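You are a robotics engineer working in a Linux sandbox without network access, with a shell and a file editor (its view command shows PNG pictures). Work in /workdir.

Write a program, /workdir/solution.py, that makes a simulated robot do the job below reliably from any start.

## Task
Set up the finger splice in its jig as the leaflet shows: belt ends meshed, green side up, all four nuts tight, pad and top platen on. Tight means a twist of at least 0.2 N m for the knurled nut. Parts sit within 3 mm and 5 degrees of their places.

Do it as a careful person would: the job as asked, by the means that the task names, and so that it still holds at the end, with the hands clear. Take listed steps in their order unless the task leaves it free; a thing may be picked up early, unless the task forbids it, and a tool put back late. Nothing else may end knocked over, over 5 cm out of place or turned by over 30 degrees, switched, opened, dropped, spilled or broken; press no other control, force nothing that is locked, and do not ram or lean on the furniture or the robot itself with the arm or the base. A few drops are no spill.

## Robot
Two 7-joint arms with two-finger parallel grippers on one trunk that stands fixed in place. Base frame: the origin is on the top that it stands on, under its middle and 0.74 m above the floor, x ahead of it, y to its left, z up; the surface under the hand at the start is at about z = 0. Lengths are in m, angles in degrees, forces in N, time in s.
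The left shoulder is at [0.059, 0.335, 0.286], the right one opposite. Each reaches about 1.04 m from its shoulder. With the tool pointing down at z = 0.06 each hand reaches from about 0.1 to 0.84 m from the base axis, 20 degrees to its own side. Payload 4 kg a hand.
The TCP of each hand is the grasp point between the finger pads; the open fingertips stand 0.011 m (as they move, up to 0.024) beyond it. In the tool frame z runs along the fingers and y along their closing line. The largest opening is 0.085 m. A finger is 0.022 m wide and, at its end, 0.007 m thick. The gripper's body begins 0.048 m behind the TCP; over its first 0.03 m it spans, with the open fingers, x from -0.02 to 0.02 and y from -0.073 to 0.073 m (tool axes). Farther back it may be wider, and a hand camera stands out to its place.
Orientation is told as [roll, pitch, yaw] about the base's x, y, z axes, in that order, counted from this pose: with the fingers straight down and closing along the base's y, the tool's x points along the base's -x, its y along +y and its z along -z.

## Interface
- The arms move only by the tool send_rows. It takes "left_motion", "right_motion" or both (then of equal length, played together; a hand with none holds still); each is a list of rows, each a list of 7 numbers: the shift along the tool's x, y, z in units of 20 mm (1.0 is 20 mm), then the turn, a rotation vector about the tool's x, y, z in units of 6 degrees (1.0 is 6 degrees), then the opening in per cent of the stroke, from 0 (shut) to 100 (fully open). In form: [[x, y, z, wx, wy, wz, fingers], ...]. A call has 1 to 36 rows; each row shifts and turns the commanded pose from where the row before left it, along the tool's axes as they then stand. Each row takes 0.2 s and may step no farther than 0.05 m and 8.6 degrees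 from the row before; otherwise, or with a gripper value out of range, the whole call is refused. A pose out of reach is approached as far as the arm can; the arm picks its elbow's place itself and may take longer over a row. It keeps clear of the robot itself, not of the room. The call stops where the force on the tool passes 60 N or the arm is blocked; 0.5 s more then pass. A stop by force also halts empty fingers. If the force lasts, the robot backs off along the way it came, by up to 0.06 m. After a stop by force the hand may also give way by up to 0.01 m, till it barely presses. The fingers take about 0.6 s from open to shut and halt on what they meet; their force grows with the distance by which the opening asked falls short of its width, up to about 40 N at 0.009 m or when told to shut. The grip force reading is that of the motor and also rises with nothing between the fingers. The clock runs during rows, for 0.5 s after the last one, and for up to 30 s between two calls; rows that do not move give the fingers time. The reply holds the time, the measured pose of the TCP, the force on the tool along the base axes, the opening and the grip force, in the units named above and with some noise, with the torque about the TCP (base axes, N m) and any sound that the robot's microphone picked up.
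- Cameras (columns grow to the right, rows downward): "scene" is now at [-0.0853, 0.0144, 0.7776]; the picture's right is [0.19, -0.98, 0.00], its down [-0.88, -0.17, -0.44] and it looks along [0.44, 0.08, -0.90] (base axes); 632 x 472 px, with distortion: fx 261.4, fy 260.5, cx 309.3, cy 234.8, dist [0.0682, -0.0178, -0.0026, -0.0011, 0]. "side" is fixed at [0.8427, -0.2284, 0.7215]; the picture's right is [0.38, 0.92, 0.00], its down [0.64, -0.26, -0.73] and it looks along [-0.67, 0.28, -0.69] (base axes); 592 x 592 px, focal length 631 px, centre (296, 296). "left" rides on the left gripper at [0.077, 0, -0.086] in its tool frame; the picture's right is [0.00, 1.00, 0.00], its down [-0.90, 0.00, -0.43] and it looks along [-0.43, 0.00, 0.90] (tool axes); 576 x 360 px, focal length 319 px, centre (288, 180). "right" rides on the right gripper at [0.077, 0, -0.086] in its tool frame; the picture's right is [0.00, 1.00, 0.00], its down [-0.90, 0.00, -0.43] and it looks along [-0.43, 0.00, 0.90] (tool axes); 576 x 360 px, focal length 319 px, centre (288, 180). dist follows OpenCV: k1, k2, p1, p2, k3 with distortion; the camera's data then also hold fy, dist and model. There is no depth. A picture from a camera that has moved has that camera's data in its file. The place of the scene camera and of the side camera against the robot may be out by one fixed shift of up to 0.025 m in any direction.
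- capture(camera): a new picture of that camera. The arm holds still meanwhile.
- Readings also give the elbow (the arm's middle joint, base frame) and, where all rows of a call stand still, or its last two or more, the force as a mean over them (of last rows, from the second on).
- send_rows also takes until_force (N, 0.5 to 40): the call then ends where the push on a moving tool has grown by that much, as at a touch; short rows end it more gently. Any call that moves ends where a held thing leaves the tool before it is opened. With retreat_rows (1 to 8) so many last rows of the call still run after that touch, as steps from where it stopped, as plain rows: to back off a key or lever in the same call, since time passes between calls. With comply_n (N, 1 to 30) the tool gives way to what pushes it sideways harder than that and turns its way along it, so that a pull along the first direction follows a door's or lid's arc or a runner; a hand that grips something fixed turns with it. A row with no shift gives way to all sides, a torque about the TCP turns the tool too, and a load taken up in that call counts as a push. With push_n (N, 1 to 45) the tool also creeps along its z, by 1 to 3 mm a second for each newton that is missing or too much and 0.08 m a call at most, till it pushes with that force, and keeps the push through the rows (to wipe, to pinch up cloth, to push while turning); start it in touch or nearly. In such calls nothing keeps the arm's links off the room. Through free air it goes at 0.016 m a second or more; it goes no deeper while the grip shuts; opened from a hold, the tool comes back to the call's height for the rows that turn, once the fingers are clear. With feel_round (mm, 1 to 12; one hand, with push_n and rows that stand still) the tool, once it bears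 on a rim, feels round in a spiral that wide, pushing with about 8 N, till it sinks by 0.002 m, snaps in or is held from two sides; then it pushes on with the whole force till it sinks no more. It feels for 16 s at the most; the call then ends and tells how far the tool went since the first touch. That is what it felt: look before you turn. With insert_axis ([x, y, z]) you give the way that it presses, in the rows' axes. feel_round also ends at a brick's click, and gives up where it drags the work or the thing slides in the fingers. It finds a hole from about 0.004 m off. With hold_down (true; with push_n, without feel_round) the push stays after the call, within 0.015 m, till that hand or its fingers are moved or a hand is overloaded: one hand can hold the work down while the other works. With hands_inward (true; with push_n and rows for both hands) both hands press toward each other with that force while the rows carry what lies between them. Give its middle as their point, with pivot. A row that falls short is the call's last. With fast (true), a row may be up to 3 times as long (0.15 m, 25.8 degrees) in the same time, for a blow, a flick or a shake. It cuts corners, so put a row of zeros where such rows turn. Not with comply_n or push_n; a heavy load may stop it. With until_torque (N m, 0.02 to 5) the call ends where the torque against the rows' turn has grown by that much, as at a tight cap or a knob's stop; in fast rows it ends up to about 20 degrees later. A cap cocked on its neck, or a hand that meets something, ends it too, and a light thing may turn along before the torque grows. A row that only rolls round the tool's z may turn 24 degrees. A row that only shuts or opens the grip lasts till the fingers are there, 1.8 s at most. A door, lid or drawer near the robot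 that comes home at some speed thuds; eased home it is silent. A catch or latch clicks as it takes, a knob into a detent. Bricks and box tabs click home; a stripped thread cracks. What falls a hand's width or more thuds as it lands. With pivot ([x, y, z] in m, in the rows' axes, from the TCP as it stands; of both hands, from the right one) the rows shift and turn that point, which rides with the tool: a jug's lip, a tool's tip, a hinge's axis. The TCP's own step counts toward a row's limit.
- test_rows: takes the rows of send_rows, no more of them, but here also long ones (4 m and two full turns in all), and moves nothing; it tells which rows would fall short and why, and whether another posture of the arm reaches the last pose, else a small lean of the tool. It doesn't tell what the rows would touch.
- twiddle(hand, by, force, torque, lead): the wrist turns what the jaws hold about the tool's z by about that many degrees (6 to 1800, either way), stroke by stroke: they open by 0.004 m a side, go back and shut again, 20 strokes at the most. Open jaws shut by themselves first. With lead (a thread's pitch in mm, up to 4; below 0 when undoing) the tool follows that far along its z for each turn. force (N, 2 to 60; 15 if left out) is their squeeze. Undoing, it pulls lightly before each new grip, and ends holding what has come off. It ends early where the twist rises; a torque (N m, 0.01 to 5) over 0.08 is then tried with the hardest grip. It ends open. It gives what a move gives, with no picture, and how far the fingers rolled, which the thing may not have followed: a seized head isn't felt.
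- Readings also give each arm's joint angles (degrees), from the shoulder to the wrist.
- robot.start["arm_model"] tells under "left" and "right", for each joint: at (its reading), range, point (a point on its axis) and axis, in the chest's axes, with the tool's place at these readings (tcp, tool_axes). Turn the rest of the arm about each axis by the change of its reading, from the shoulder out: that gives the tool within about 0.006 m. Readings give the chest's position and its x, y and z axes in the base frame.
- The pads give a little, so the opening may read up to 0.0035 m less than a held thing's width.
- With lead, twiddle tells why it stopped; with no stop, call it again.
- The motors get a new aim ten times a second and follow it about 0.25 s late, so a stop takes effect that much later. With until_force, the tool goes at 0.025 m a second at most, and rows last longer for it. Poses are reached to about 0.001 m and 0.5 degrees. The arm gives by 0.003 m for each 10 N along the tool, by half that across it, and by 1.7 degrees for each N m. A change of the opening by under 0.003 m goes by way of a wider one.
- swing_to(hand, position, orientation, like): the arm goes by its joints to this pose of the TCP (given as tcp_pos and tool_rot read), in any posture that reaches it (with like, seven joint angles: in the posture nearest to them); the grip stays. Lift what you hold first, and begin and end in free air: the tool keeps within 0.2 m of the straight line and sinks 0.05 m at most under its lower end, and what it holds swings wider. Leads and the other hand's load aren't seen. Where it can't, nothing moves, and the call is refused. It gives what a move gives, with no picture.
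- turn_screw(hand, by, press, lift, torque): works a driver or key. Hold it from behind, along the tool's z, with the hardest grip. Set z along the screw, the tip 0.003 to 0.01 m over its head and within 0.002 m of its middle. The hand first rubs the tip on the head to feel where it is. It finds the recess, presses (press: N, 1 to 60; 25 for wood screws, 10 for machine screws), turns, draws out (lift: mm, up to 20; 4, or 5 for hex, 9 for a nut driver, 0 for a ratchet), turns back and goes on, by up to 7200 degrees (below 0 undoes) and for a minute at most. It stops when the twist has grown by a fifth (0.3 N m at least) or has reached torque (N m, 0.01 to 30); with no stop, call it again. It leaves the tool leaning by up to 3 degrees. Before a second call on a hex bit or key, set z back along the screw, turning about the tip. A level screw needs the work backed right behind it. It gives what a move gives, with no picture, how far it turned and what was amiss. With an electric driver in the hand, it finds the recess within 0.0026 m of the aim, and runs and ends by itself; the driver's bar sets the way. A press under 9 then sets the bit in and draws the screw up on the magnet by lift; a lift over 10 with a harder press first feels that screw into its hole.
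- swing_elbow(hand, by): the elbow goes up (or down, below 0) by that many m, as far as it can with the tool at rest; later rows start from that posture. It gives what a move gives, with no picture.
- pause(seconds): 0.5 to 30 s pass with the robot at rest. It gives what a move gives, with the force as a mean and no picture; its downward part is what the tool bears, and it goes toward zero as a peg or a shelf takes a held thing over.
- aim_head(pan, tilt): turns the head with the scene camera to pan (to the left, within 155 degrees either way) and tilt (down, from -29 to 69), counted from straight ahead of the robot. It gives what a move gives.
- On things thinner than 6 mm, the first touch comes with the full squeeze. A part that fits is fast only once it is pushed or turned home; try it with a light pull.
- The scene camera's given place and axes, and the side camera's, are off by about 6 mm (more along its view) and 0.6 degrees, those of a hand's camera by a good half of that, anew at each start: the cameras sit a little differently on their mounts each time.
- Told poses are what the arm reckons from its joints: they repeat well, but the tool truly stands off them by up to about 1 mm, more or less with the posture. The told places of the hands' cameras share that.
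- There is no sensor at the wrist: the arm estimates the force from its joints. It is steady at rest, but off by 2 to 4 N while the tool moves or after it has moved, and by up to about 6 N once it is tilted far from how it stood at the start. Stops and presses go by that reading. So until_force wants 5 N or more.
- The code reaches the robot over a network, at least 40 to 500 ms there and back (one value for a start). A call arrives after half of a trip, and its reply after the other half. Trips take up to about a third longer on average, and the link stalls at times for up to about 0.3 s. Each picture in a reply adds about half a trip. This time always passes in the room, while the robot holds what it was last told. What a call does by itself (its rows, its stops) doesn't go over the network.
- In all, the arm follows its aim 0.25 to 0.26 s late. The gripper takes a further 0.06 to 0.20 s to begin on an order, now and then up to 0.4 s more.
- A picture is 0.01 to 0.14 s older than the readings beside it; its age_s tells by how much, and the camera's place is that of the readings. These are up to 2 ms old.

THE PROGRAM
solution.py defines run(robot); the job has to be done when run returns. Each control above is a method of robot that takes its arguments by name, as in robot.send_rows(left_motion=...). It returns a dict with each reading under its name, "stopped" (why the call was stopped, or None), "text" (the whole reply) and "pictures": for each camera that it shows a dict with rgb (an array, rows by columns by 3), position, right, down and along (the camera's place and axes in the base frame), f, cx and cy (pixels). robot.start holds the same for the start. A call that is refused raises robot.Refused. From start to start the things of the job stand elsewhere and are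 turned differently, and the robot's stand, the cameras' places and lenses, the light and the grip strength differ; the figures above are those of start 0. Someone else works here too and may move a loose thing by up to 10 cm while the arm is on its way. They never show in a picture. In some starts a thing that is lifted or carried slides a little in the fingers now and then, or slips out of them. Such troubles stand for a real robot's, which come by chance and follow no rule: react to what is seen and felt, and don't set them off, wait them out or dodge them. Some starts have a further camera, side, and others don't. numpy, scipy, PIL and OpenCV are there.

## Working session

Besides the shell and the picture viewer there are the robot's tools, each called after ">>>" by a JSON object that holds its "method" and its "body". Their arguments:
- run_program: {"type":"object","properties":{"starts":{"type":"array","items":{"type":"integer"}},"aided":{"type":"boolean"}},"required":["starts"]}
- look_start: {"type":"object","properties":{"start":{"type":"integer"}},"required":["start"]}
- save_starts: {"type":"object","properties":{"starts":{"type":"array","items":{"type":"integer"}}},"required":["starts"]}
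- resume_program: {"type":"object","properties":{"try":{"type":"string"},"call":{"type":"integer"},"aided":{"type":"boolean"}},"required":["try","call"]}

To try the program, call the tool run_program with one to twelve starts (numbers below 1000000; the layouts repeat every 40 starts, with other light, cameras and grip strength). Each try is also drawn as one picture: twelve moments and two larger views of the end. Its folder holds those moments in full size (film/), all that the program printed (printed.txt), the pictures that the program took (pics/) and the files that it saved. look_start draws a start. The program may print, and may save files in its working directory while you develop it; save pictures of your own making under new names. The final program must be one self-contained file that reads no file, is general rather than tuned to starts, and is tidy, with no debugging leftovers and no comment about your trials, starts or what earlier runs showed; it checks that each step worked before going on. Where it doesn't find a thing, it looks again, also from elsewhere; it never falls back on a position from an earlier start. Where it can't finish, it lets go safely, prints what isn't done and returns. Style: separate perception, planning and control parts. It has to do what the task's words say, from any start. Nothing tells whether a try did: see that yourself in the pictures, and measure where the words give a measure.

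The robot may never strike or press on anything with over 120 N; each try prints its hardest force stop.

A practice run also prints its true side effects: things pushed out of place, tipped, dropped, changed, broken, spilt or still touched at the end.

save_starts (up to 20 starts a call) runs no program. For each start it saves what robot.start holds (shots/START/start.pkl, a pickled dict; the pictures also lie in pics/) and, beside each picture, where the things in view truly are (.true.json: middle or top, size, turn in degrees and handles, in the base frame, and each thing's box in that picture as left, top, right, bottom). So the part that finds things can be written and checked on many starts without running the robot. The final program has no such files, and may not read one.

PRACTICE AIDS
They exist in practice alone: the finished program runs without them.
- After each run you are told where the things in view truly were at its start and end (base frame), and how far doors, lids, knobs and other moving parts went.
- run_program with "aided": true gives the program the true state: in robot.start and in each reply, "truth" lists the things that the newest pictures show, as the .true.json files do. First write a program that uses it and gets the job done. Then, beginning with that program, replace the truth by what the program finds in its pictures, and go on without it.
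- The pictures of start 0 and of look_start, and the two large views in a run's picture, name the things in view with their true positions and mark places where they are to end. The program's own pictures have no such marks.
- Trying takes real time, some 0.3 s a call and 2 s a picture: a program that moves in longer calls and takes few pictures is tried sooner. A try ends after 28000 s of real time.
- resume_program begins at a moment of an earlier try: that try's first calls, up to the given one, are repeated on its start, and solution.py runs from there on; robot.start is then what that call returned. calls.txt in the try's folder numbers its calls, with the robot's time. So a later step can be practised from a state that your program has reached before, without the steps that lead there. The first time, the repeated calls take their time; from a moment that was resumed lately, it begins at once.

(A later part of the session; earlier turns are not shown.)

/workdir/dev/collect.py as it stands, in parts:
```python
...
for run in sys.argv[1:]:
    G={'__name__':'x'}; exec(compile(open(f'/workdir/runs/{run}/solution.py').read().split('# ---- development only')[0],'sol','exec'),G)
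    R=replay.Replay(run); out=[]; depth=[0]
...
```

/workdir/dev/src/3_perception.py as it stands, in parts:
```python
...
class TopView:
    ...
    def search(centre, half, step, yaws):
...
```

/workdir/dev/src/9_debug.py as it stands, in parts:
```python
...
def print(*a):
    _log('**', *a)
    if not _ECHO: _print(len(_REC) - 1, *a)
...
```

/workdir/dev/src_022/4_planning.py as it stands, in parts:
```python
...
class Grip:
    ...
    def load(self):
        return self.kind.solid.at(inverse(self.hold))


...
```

```bash
cd /workdir/dev; awk '$1>=300 && $1<=345' /workdir/runs/022_start15/log.txt | grep -v 'note =\|feel = F\|recover$' | sed 's/legs.*//; s/  */ /g; s/array//' | cut -c1-150 | head -40; python3 show.py 1.2 2 022_start15:221 022_start15:250 022_start15:285 022_start15:298; sed -n '/^def fit_held/,/^def lies_true/p' src/3_perception.py; for r in /workdir/runs/022_* /workdir/runs/021_*; do echo -n "$(basename $r): "; grep 'start_nut =' $r/log.txt | awk '{printf "%s", substr($5,1,1)}'; echo; done
```

```text
301 524 fit_held = [ 0. 0. -0. 0. -0.4 -0. ] 0.87 33
301 524 fit_jig = [ 0.3 0.3 -0.6 -0.1 -0.1 0. ] 0.93 86
303 527 feel = True [-0.6 -0.2 6.6]
303 527 start_nut = False [-0.6 -0.2 7.6]
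305 528 fit_held = [ 0.4 -0. -0. -0. -0.3 0. ] 0.82 31
305 528 fit_jig = [ 0.2 0.4 -0.5 -0.1 -0. 0. ] 0.93 85
309 534 feel = True [0.3 0.1 5. ]
309 534 start_nut = False [0.3 0.1 6. ]
311 535 fit_held = [ 0. 0. -0. -0. -0.4 0. ] 0.82 31
311 535 fit_jig = [ 0.3 0.1 -0.6 -0.1 -0. 0.1] 0.92 83
313 538 feel = True [-0.2 0. 5.2]
313 538 start_nut = False [-0.2 0. 6.2]
315 539 fit_held = [ 1.6 0. -0.1 0. -6.7 -0. ] 0.97 39
315 539 fit_jig = [ 0.2 0.3 -0.5 -0.1 -0.1 0. ] 0.89 79
318 541 fit_held = [-0.1 0. -0. -0. 0.1 -0. ] 0.97 39
318 541 fit_jig = [ 0.1 0.3 -0.5 -0.1 -0.1 0.1] 0.9 74
319 543 feel = True [0.6 0.2 4.6]
321 553 feel = True [ 0.2 0. -6. ]
321 553 start_nut = True [-1.7 -3.9 4.6]
323 555 fit_jig = [-0. 0.5 -0.1 0. -0. -0. ] 1.0 58
323 555 best_fit = [-0. -0. 1.8 0. 0. 0. ] 1.0 57
323 555 nut_on = 3.78
325 618 > twiddle ['fingers rolled: 810.0', 'strokes: 6']
325 618 twiddle = 0.0 1800 [354.4 108.1 66.7]
326 618 fit_jig = [-0. 0.3 -0. 0.1 0. -0. ] 0.92 72
326 618 best_fit = [-0. -0. -0.3 0. -0. -0. ] 0.92 44
326 618 nut_on = 1.71
327 679 > twiddle ['fingers rolled: 439.0', 'strokes: 6', 'stopped: the twist at the wrist rose to the torque asked for']
327 679 twiddle = 0.34 1800 [354.1 108.4 66.5]
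328 679 fit_jig = [-0.1 0.2 0.3 0. 0. -0.1] 0.93 28
328 679 best_fit = [ 0. -0. -1.5 -0. 0. -0. ] 0.9 43
328 679 nut_on = 0.47
333 682 fit_jig = [-0.1 0.4 -0.5 0.1 0. 0. ] 1.0 87
333 682 best_fit = [-0. 0. -1. -0. 0. -0.] 0.92 44
333 682 nut_on = 1.05
335 685 fit_jig = [-0.2 0.2 -0.3 0.1 -0. -0. ] 0.99 80
335 685 best_fit = [-0. 0. -1. -0. 0. -0.] 0.96 46
335 685 nut_on = 0.96
339 746 > twiddle ['fingers rolled: 403.0', 'strokes: 8', 'stopped: the twist at the wrist rose to the torque asked for']
339 746 twiddle = 0.34 1800 [284.3 107.9 68. ]
def fit_held(view, kind, expected):
    """Exact pose of a part between the jaws, where it can slide along them and swivel about their line."""
    if kind in NUTS:
        spread = spread_of(4, 1.5, 0.3, 0.3, 1, 1)
    else:
        spread = spread_of(4, 1.5, 1, 0.4, 2, 1)
    fit = best_fit(view, kind, expected, spread, [pose()])
    if fit.good and fit.share > 0.8:
        return fit
    slides = [small_pose(spread_of(x, 0, z, 0, pitch, 0))
              for x, z, pitch in itertools.product((0, 6, -6), (0, -4), (0, 10, -10))]
    slid = best_fit(view, kind, expected, spread_of(10, 1.5, 6, 1, 20, 1), slides, reach=12)
    return slid if slid.share > fit.share + 0.1 else fit


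def lies_true(view, seat, jig, cover):
022_start11: TTTT
022_start15: TFFFFFFFFFFFFFFTTT
022_start18: TTTT
022_start23: TTTT
022_start27: TTTT
022_start30: TTTT
022_start31: TTTT
022_start34: 
022_start36: TTTT
022_start37: TFFTTT
022_start38: TTTT
022_start39: TFFFFTTT
021_start10: TTTT
021_start14: TTTT
021_start16: 
021_start17: 
021_start2: 
021_start22: 
021_start24: TTTF
021_start28: TT
021_start3: TFFTTT
021_start6: TTT
```

View /tmp/a.png

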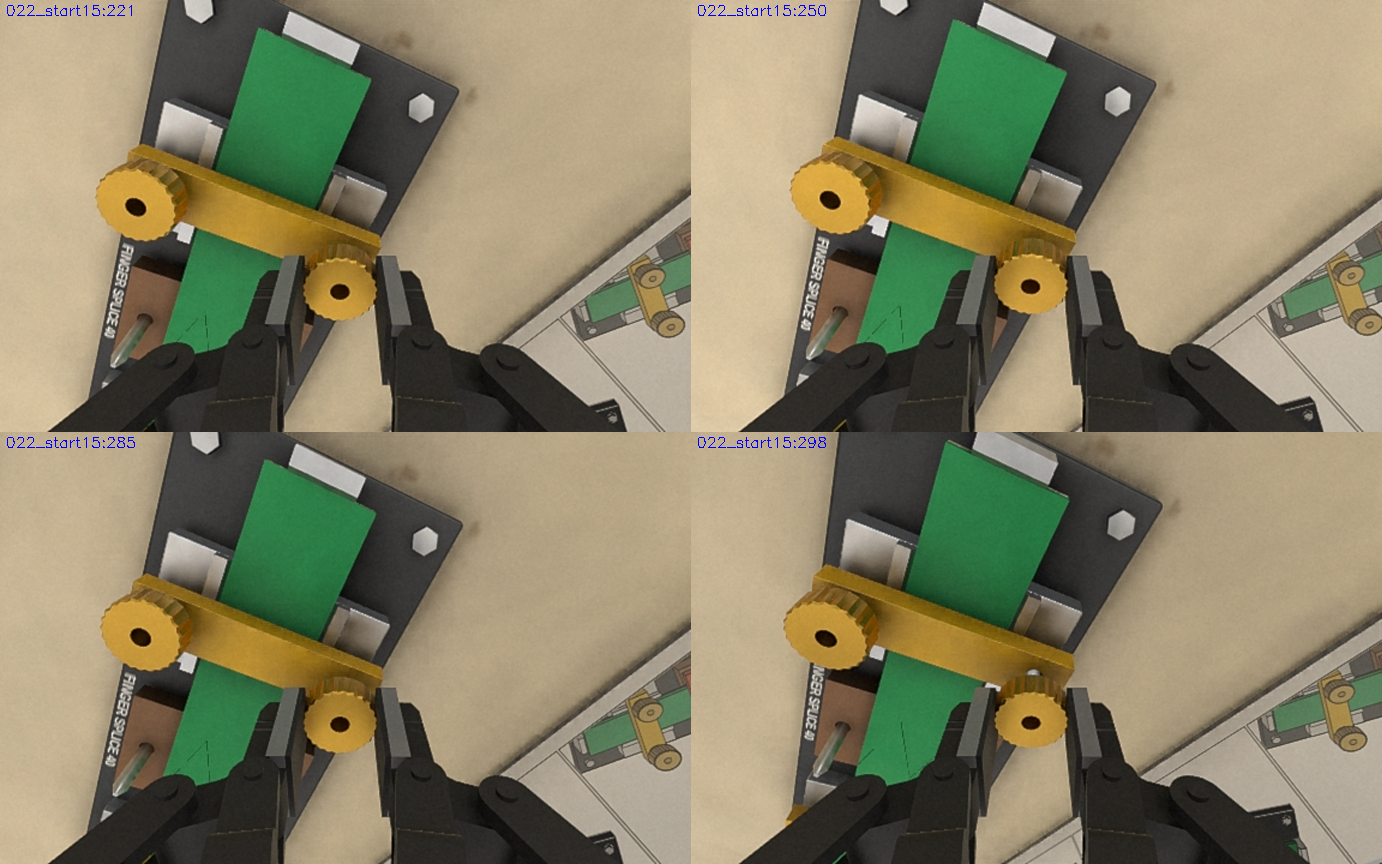

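```bash
cd /workdir/dev; python3 - <<'E'
import glob,re,replay,os
for f in sorted(glob.glob('/workdir/runs/0[12]*/log.txt')):
    run=f.split('/')[-2]
    if run<'012' : continue
    L=[l for l in open(f) if 'note =' not in l]; out=[]
    if not any('start_nut =' in l for l in L): continue
    rec=replay.load(run)
    for i,l in enumerate(L):
        if 'start_nut =' in l:
            j=i-1
            while 'fit_jig' not in L[j]: j-=1
            jz=float(re.search(r'\[(.*?)\]',L[j]).group(1).split()[2])
            fe=[x for x in L[j:i] if 'feel =' in x]
            n=2 if len(fe)>=2 and abs(float(re.search(r'\[(.*?)\]',fe[-1]).group(1).split()[2])+4)<4.1 and float(re.search(r'\[(.*?)\]',fe[-1]).group(1).split()[2])<0.9 else 1
            x=fe[-n]; z=float(re.search(r'\[(.*?)\]',x).group(1).split()[2])
            call=int(x.split()[0]); k,r=rec[call][1:]; s='left' if 'left_motion' in k else 'right'
            out.append(f"{'T' if 'True' in l else 'f' if n==1 else 'F'}{z-3.5:.1f}({jz:+.1f},{r[s+'_wrist_force'][2]:.0f})")
    print(run,' '.join(out))
E
```

```text
012_start0 T0.8(-0.1,2)
012_start1 T-0.1(-0.3,2) T-0.6(-0.4,2) T0.3(-0.4,0) F1.3(+0.0,0) f2.3(+0.2,1) f2.6(-0.1,2) f2.2(+0.0,3) f2.4(-0.1,-0) f2.2(-0.0,2) f2.0(+0.1,2) f2.1(-0.2,0) F1.1(+0.1,-1) F0.7(+0.1,2) F1.1(-0.1,0) F1.1(-0.1,0) F1.0(-0.1,1) f1.7(-0.0,1) f2.9(-0.3,2) f3.0(-0.4,0) T0.5(-0.1,3)
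012_start16 T-0.2(+0.1,-1) T-0.1(-0.5,0) T0.3(-0.1,1) f2.4(+0.1,3) f2.5(-0.1,2) f2.3(-0.1,1) f2.4(-0.1,1) f2.1(-0.2,1) f2.0(+0.1,1) f1.6(-0.0,2) f1.9(-0.1,1) f1.7(+0.1,2) f1.6(+0.3,1) T0.9(+0.1,1)
012_start5 T-0.2(+0.3,-0) T-0.5(-0.1,3) T-0.8(-0.4,4)
012_start8 T0.0(-0.3,-1) T-1.0(+0.1,-0) T-0.6(+0.2,1) F1.2(-0.1,2) f1.6(-0.1,2) f1.4(+0.0,1) f1.4(+0.1,-1) f1.6(+0.1,2) f1.9(-0.2,1) F1.1(+0.3,0) f2.0(+0.0,1) F0.7(-0.0,2) F0.5(-0.1,2) F0.5(-0.1,2) F0.7(-0.0,-0) f1.3(-0.2,2) F1.3(-0.0,2) f1.4(-0.0,0) f1.9(-0.2,2) f2.9(-0.1,2) f2.5(-0.1,3) f2.4(+0.0,1) f2.7(-0.0,0) f2.4(-0.1,0) f2.6(-0.1,2) f2.7(-0.0,3) f2.4(-0.1,-0) F0.6(-0.2,2) F0.2(+0.0,2) F0.6(-0.4,1) F-0.6(-0.1,3) F-0.8(+0.1,3) f3.8(+0.1,-0) f3.3(+0.1,1) f3.8(-0.0,2) f1.6(-0.1,1) f1.3(-0.1,2) F1.1(-0.1,2) f1.5(+0.0,1) F1.2(-0.2,1) f3.1(+0.2,2) f3.3(+0.0,0) f3.6(-0.3,2) f1.4(-0.2,3) F1.1(-0.0,1) F1.2(+0.0,-1)
012_start9 T0.8(+0.1,2) T0.1(+0.1,2) T1.1(-0.4,1) F1.2(+0.3,2) F1.3(+0.3,3) f1.6(+0.2,2) f1.3(+0.3,4) f1.6(+0.2,3) f1.8(+0.2,2) f1.7(+0.0,2) f1.9(+0.2,2) f4.3(+0.0,2) f4.1(+0.2,2) f4.1(+0.2,2) f4.1(+0.2,2) f4.1(+0.0,2) f4.4(-0.1,2) f3.8(+0.3,2) f4.0(+0.1,2) F0.8(+0.1,4) F0.9(+0.1,3) F0.8(+0.2,3) f1.4(-0.0,3) f1.7(+0.1,3) F1.3(+0.2,4) f1.5(+0.1,4) f1.4(+0.4,3) f1.6(+0.3,2) f1.6(+0.2,2) f1.4(+0.3,3) f1.6(+0.3,2) f1.7(+0.3,2) f1.9(+0.3,3) f1.4(+0.3,4) f1.7(+0.1,2) f1.9(+0.1,4) f1.7(+0.2,3) f1.8(+0.0,2) f1.8(+0.0,3) f1.9(+0.1,3) f2.1(-0.1,4) f1.8(+0.1,4) f1.8(+0.1,2) F1.1(+0.3,4) F1.3(+0.3,3) f1.4(+0.2,4) F1.0(+0.4,3) f1.5(-0.1,3) f1.7(-0.1,1) F1.3(+0.2,1) f2.6(+0.1,3) f2.1(+0.2,3) f1.9(+0.2,3) f1.8(+0.1,3) f2.2(-0.1,3) f2.3(+0.0,2)
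013_start0 T-0.5(-0.1,0) T0.2(-0.3,2) T0.5(-0.1,-1) T0.3(-0.5,2)
013_start1 T0.0(-0.5,2) T0.6(-0.5,1) T-0.2(+0.0,3)
013_start4 T-0.5(+0.3,0) T-0.3(+0.1,2) T0.1(-0.4,2) T-0.7(+0.0,4)
013_start5 T-0.2(+0.1,0) T-0.3(+0.1,-0) T-0.1(+0.0,-0) T0.2(+0.1,0)
013_start7 T0.3(+0.2,2) T-0.5(+0.1,1) T-0.1(-0.1,1) T0.2(-0.1,1)
013_start8 T-1.4(-0.1,-2) T-0.4(-0.1,1) T-0.6(+0.2,-0) T0.0(-0.3,-1)
013_start9 T-0.7(+0.2,2) T0.2(-0.0,-1) T-0.1(-0.1,0) T-0.1(+0.1,-0)
014_start10 T0.2(-0.2,-1) T-0.2(+0.1,0) T0.4(-0.6,-0)
014_start12 f1.4(-0.2,-0) T1.0(+0.1,-0) T0.5(+0.1,1)
014_start25 T-0.5(-0.1,2) T0.0(-0.0,2) T0.0(-0.2,3) T0.4(-0.3,2)
014_start7 T0.2(-0.1,1) T-0.3(-0.3,6) T0.5(-0.1,2) T-0.3(-0.2,1)
020_start12 T-0.2(-0.3,-0) T-0.4(-0.2,2)
021_start10 T-0.6(+0.2,0) T0.3(-0.0,-0) T-0.5(-0.2,0) T-0.6(-0.2,1)
021_start14 T-0.3(+0.3,4) T0.5(-0.1,0) T-0.8(-0.8,-0) T-0.1(-0.3,1)
021_start24 T0.1(-0.2,1) T-0.3(-0.1,0) T0.1(-0.3,1) F-0.1(-0.4,1)
021_start28 T0.2(-0.1,1) T0.1(-0.0,2)
021_start3 T-0.5(+0.2,2) f1.4(-0.2,2) f1.5(-0.1,2) T1.3(-0.1,2) T-0.1(-0.2,2) T-0.6(-0.1,2)
021_start6 T-0.2(+0.1,1) T0.6(-0.5,0) T-0.1(-0.5,1)
022_start11 T-0.2(+0.1,-2) T-0.5(+0.1,-1) T-0.3(-0.7,1) T-0.1(-0.4,1)
022_start15 T-0.3(+0.3,1) f1.7(-0.6,1) f1.6(-0.3,2) f1.7(-0.6,2) f2.2(-0.5,1) f2.4(-0.7,1) f2.1(-0.6,2) f2.2(-0.6,2) f2.0(-0.3,1) f1.7(-0.4,2) f2.7(-0.3,2) f1.4(-0.5,3) f3.1(-0.6,2) f1.5(-0.5,2) f1.7(-0.6,1) T1.1(-0.5,2) T-0.3(-0.3,2) T-0.3(+0.2,0)
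022_start18 T-0.4(+0.3,1) T0.2(+0.1,2) T0.0(-0.4,0) T0.0(-0.2,1)
022_start23 T0.1(+0.4,2) T-0.5(+0.0,4) T-0.2(-0.0,-1) T-0.5(-0.2,2)
022_start27 T0.0(+0.1,2) T0.3(-0.6,1) T0.3(-0.3,1) T0.6(-0.3,-1)
022_start30 T0.3(+0.2,2) T0.2(-0.1,1) T-0.5(-0.5,-1) T-0.6(-0.5,2)
022_start31 T-0.5(+0.4,1) T0.6(-0.2,1) T0.3(-0.1,0) T0.0(-0.1,1)
022_start36 T0.6(+0.1,2) T0.0(+0.4,2) T-1.3(-0.2,0) T0.6(-0.9,2)
022_start37 T-0.3(+0.6,0) f1.4(+0.1,1) f1.3(+0.5,2) T1.1(+0.3,0) T0.9(-0.6,-0) T0.6(+0.3,1)
022_start38 T0.4(+0.4,1) T-0.3(+0.2,1) T0.3(-0.6,-1) T0.7(-0.7,-0)
022_start39 T0.1(+0.0,2) f1.4(-0.4,2) f1.3(+0.0,2) f1.4(-0.1,-0) f1.9(+0.1,0) T1.1(+0.2,1) T-0.6(-0.3,1) T0.0(-0.3,1)
```

```bash
cd /workdir/dev; python3 - <<'E'
import replay,numpy as np
rec=replay.load('022_start15')
for i in list(range(217,240))+list(range(253,264))+list(range(312,323)):
    n,k,r=rec[i]
    if n!='send_rows': print(i,n); continue
    m=np.array(k['left_motion'])
    print(i,len(m),(m[:,:3].sum(0)*20).round(1),k.get('until_force',''),np.array(r['left_tcp_pos'])*1000,r['left_tool_rot'],r['left_wrist_force'],r['left_width'],r['left_grip_force'],(r['stopped'] or '')[:18])
E
```

```text
217 test_rows
218 13 [1.4 1.8 0. ]  [356.  106.9  98.7] [0.0, 0.1, -67.2] [-0.2, -0.8, -1.3] 0.0256 28.7 
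219 capture
220 7 [ 0.9 -0.8 26.1] 10 [355.6 107.8  71.8] [-0.2, -0.3, -66.8] [-0.6, -0.9, 1.5] 0.0256 28.5 
221 capture
222 2 [-0.3 -0.8 -0.8]  [354.5 106.6  72.8] [-0.2, -0.3, -67.3] [-0.9, -0.4, 0.6] 0.0256 29.1 
223 2 [0.4 0.7 0.2]  [355.4 107.2  72.7] [-0.6, -0.1, -67.3] [-1.9, -0.5, -0.4] 0.0256 29.0 
224 10 [ 0.2 -0.3  8.1] 6 [354.8 107.7  69.8] [-0.8, -0.6, -66.8] [-1.2, 0.3, 0.8] 0.0256 29.0 stopped in row 7 (
225 2 [-0.  -0.  -2.9]  [354.8 107.7  73. ] [-0.8, -0.6, -66.9] [-1.5, 0.1, -1.2] 0.0256 28.8 
226 capture
227 2 [-0.8 -0.2  0. ]  [355.6 106.8  72.2] [-0.3, -0.7, -67.3] [-1.1, -0.3, 0.1] 0.0256 29.1 
228 2 [ 0.4 -0.6 -0.8]  [355.  106.8  73.4] [-0.8, -0.6, -66.8] [-1.2, -0.9, -0.1] 0.0256 28.8 
229 10 [0.2 0.1 8.4] 6 [354.6 107.1  70.1] [-0.8, -0.6, -67.3] [-1.1, -0.7, 1.9] 0.0256 28.4 stopped in row 6 (
230 2 [-0.  -0.  -3.3]  [355.  107.   72.9] [-0.8, -0.6, -67.3] [-1.0, -0.3, 0.7] 0.0256 29.3 
231 capture
232 10 [0.2 0.  8.2] 6 [354.6 107.1  69.9] [-0.8, -0.6, -67.3] [-1.3, -0.4, 2.0] 0.0256 29.8 stopped in row 7 (
233 2 [-0. -0. -3.]  [354.7 106.9  73.2] [-0.8, -0.6, -67.3] [-1.5, -0.1, -0.1] 0.0256 28.6 
234 capture
235 2 [-0.7  0.6  0.4]  [355.5 106.4  72.9] [-1.0, -1.0, -66.8] [-1.6, 0.3, -0.4] 0.0256 29.0 
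236 10 [0.2 0.2 8.1] 6 [355.4 106.6  70.5] [-1.0, -1.0, -66.8] [-1.2, -0.1, 1.2] 0.0256 29.0 stopped in row 6 (
237 2 [-0.  -0.  -2.4]  [355.2 106.8  72.6] [-1.0, -1.0, -66.8] [-0.6, -0.2, -0.3] 0.0256 29.0 
238 capture
239 9 [0.4 0.4 7.9] 6 [355.2 106.6  70.5] [-1.0, -1.0, -66.8] [-0.8, 0.2, 1.0] 0.0256 28.4 stopped in row 6 (
253 2 [-0.1 -0.1 -2.6]  [356.2 105.4  73.4] [-1.4, -1.3, -67.3] [-0.1, -1.6, -0.9] 0.0252 28.4 
254 7 [ -0.6  -0.6 -26.6] 20 [356.8 105.4  99.4] [-1.5, -1.3, -67.3] [0.2, -0.8, -0.5] 0.0252 28.9 
255 capture
256 test_rows
257 11 [100.1  32.8  -3.1]  [407.6 207.4  99.4] [-1.4, -1.5, -135.1] [-0.8, -1.4, 0.1] 0.0252 28.3 
258 capture
259 14 [ 1.6  1.5 62.1] 10 [408.1 207.3  37.2] [-1.3, -1.5, -135.0] [0.3, -1.7, 1.8] 0.0252 28.9 
260 9 [ 0.4  0.3 14.9] 7 [408.3 207.5  35.4] [-1.3, -1.5, -135.0] [0.1, -1.4, 2.1] 0.0252 28.4 stopped in row 4 (
261 3 [0. 0. 0.]  [408.3 207.5  35.4] [-1.3, -1.4, -135.0] [-0.1, -1.3, 1.6] 0.0345 0.1 
262 4 [  0.   0. -25.]  [408.7 207.3  60.4] [-1.3, -1.4, -135.0] [-1.5, -1.5, -0.8] 0.0345 0.1 
263 3 [ -1.2  -1.1 -50. ]  [408.9 207.  110.5] [-1.3, -1.4, -135.0] [0.1, -1.5, -0.6] 0.0345 0.1 
312 2 [-1.  -0.3  0.3]  [353.3 109.6  73.6] [-0.1, -10.9, -66.0] [0.3, -0.8, -0.6] 0.0252 29.0 
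313 9 [1.3 0.4 7.7] 6 [353.5 109.6  71. ] [-0.1, -10.9, -66.0] [0.2, -1.2, 1.3] 0.0252 29.1 stopped in row 4 (
314 2 [-0.5 -0.  -2.6]  [353.4 109.7  73.4] [-0.1, -10.9, -66.0] [-0.3, -0.9, -0.1] 0.0252 28.7 
315 capture
316 2 [ 2.  -0.9 -0.8]  [351.8 110.9  74.7] [0.1, -17.5, -66.4] [0.1, -0.6, 0.8] 0.0252 28.8 
317 2 [0.6 0.1 0.8]  [351.7 111.7  73.4] [0.1, -17.5, -66.4] [1.3, -1.4, 0.3] 0.0252 28.6 
318 capture
319 9 [ 1.9 -0.2  7.4] 6 [352.3 111.5  70.4] [0.1, -17.5, -66.4] [0.1, -1.7, 2.1] 0.0252 29.0 stopped in row 5 (
320 36 [-4.3 18.9  3.2]  [349.8 107.4  69.4] [-0.2, -17.8, 8.8] [0.4, -0.6, 3.7] 0.0252 28.5 
321 6 [-1.8 -0.  -5.7] 11 [350.  107.4  69.4] [0.0, -17.4, 8.8] [-1.0, -1.2, -0.7] 0.0252 29.1 stopped in row 6 (
322 3 [0. 0. 0.]  [350.  107.4  69.4] [0.0, -17.4, 8.8] [-0.7, -0.7, -0.4] 0.0345 0.0 
```

```bash
cd /workdir/dev; sed -i "s/G={'__name__':'x'}/G={'__name__':'__main__'}/" collect.py; sed -n '/^def measure_edges/,/^def fit_jig/p' src/3_perception.py; (timeout 550 python3 - 022_start15 022_start39 022_start36 < collect.py > /tmp/c1.txt 2>&1 &) ; timeout 550 python3 - 022_start30 022_start37 022_start38 < collect.py 2>&1 | tail -5; sleep 20; tail -5 /tmp/c1.txt
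```

```text
def measure_edges(view, frame, rows, colour, reach):
    """Looks along each edge point's normal in the picture. Gives the pixel found, the normal, the contrast."""
    points, outward = apply(frame, rows[:, :3]), rows[:, 3:6] @ frame[:3, :3].T
    pixels = view.project(points)
    along = view.project(points + 1e-4 * rows[:, 6:] @ frame[:3, :3].T) - pixels
    along /= norm(along, axis=1)[:, None] + 1e-12
    normal = along[:, ::-1] * (1, -1)
    normal *= np.sign(((view.project(points + 1e-4 * outward) - pixels) * normal).sum(1))[:, None]
    offsets = np.arange(-reach - 3, reach + 3.01, 0.5)
    places = (pixels[:, None] + offsets[:, None] * normal[:, None]
              + np.array([-1, 0, 1])[:, None, None, None] * along[:, None])

    def profile(image):
        return map_coordinates(image, (places[..., 1], places[..., 0]), float, 1, 'nearest').mean(0)

    layers = [view.greenness] if colour == 'green' else view.rgb.transpose(2, 0, 1)
    channels = np.dstack([profile(layer) for layer in layers])
    slope = 2 * norm(gaussian_filter1d(channels, 1.5, 1, 1), axis=2)
    own = profile(view.colour(colour))
    inner, outer = np.roll(own, 5, 1), np.roll(own, -5, 1)
    strength = slope * (0.1 + inner) * (1.4 - outer) * np.exp(-0.5 * (offsets / (1.5 * reach)) ** 2)
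    peak = (slope >= np.roll(slope, 1, 1)) & (slope > np.roll(slope, -1, 1)) & (abs(offsets) <= reach)
    index, k = np.arange(len(rows)), (strength * peak).argmax(1).clip(1, len(offsets) - 2)
    before, at, after = (slope[index, k + d] for d in (-1, 0, 1))
    offset = offsets[k] + 0.25 * (before - after) / np.minimum(before - 2 * at + after, -1e-6)
    contrast = at * peak[index, k] * (inner[index, k] > 0.2)
    return pixels + offset[:, None] * normal, normal, contrast


@dataclass
class Fit:
    pose: np.ndarray
    share: float                    # of the edge points in view that lie on an edge of the picture
    count: int

    @property
    def good(self):
        return self.share > 0.6 and self.count >= 15

    @property
    def score(self):
        """The number of edge points that were found, less that of those that were not."""
        return self.count * (2 - 1 / self.share) if self.good else 0.0


NO_FIT = Fit(pose(), 0.0, 0)


def fit_edges(view, edges, expected, spread, cover=None, start=None, reach=8):
    """Moves a model until its edges lie on those of the picture.

    spread holds how far it may be from the expected pose: along and about the axes of that pose.
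    """
    spread = np.array(spread)
    values = np.zeros(6)
    if start is not None:
        offset = inverse(expected) @ start
        values = np.append(offset[:3, 3], turn_vector(offset[:3, :3]))
    for radius in (reach, 0.6 * reach, 3, 2):
        frame = expected @ small_pose(values)
        groups = {colour: rows[view.shows(apply(frame, rows[:, :3]), cover)]
                  for colour, rows in edges(apply(inverse(frame), view.eye)).items()}
        points = np.vstack(list(groups.values()))[:, :3]
        if len(points) < 10:
            return Fit(frame, 0.0, 0)
        found, normal, contrast = (np.concatenate(column) for column in zip(
            *[measure_edges(view, frame, rows, colour, radius) for colour, rows in groups.items() if len(rows)]))

        def misses(values):
            return ((view.project(apply(expected @ small_pose(values), points)) - found) * normal).sum(1)

        for scale in np.linspace(0.5 * radius, 0.2 * radius, 4):
            miss = misses(values)
            slopes = np.column_stack([(misses(values + 1e-5 * axis) - miss) / 1e-5 for axis in np.eye(6)])
            weights = ramp(contrast, 4, 12) / (1 + (miss / scale) ** 2) ** 2 / 0.7 ** 2
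            matrix = slopes.T * weights @ slopes + np.diag(spread ** -2.0)
            values -= np.linalg.solve(matrix, slopes.T * weights @ miss + values / spread ** 2)
    on_edge = (abs(misses(values)) < 1.2) & (contrast > 5)
    return Fit(expected @ small_pose(values), on_edge.mean(), int(on_edge.sum()))


def spread_of(x, y, z, roll, pitch, yaw):
    """A spread given in mm and degrees."""
    return np.array([x * MM, y * MM, z * MM, roll * DEG, pitch * DEG, yaw * DEG])


def best_fit(view, kind, expected, spread, starts, cover=None, reach=8):
    """The best of the fits from several starts (offsets from the expected pose); a clear one ends it."""
    best = None
    if not kind.symmetry:
        spread = spread * (1, 1, 1, 1, 1, 1e-3)
    for start in starts:
        fit = fit_edges(view, part_edges(kind), expected, spread, cover, expected @ start, reach)
        if best is None or fit.share * fit.count > best.share * best.count:
            best = fit
        if best.good and best.share > 0.9:
            break
    return best


def fit_jig(view, expected, cover=None, reach=8):
Trying again: the belt end slipped out of the left hand.
Trying again: the nut slipped out of the left hand.
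022_start37 481 231
Trying again: the top platen is not between the fingers.
022_start38 432 371
Trying again: the nut is not between the fingers.
022_start15 509 296
022_start39 457 186
Trying again: the fingers met something on their way to the clamp bar.
022_start36 447 246
```

```bash
cd /workdir/dev; ls; wc -l src/*; cat build.sh
```

```text
a.png
b.png
base0.py
base1.py
beltviews.pkl
build.sh
calls_022_start15.pkl
calls_022_start30.pkl
calls_022_start36.pkl
calls_022_start37.pkl
calls_022_start38.pkl
calls_022_start39.pkl
cams.pkl
cams2.pkl
caps.py
cases.txt
col.py
collect.py
edit.py
jigs.pkl
kin0.py
lg.sh
lib.py
lint.py
look.py
lt.sh
m1.png
m2.png
measure.py
mont.py
nutviews.pkl
ov.py
ov2.py
p1.txt
p2.txt
replay.py
resume.py
resume2.py
show.py
sits.pkl
sits2.pkl
src
src_012
src_013
src_014
src_021
src_022
stress.py
sweep.py
sweep2.py
t_bar.py
t_beltviews.py
t_bw.py
t_calls.py
t_cam.py
t_cmd.py
t_f.py
t_fit.py
t_g.py
t_g2.py
t_h.py
t_knurl.py
t_knurl2.py
t_l.py
t_n.py
t_n2.py
t_nut.py
t_pad.py
t_pad2.py
t_plan.py
t_rail.py
t_scene.py
t_sits.py
t_tfc.py
t_true.py
t_why.py
t_wind.py
tail_t.py
truth.py
views.py
   176 src/1_geometry.py
   199 src/2_models.py
   729 src/3_perception.py
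   448 src/4_planning.py
   155 src/5_control.py
   544 src/6_job.py
   119 src/9_debug.py
  2370 total
#!/bin/bash
# build.sh [final | inject N]
cd /workdir/dev/src
python3 - "$1" "$2" <<'P'
import glob,sys
parts=[open(f).read().rstrip('\n') for f in sorted(glob.glob('[1-6]_*.py'))]
s='\n\n\n'.join(parts)+'\n'
if sys.argv[1]!='final':
    d=open('9_debug.py').read()
    if sys.argv[1]=='inject': d=d.replace("globals().get('INJECT', 0)",sys.argv[2])
    s+=d
open('/workdir/solution.py','w').write(s); compile(s,'solution.py','exec'); print(len(s.splitlines()),'lines')
P
```

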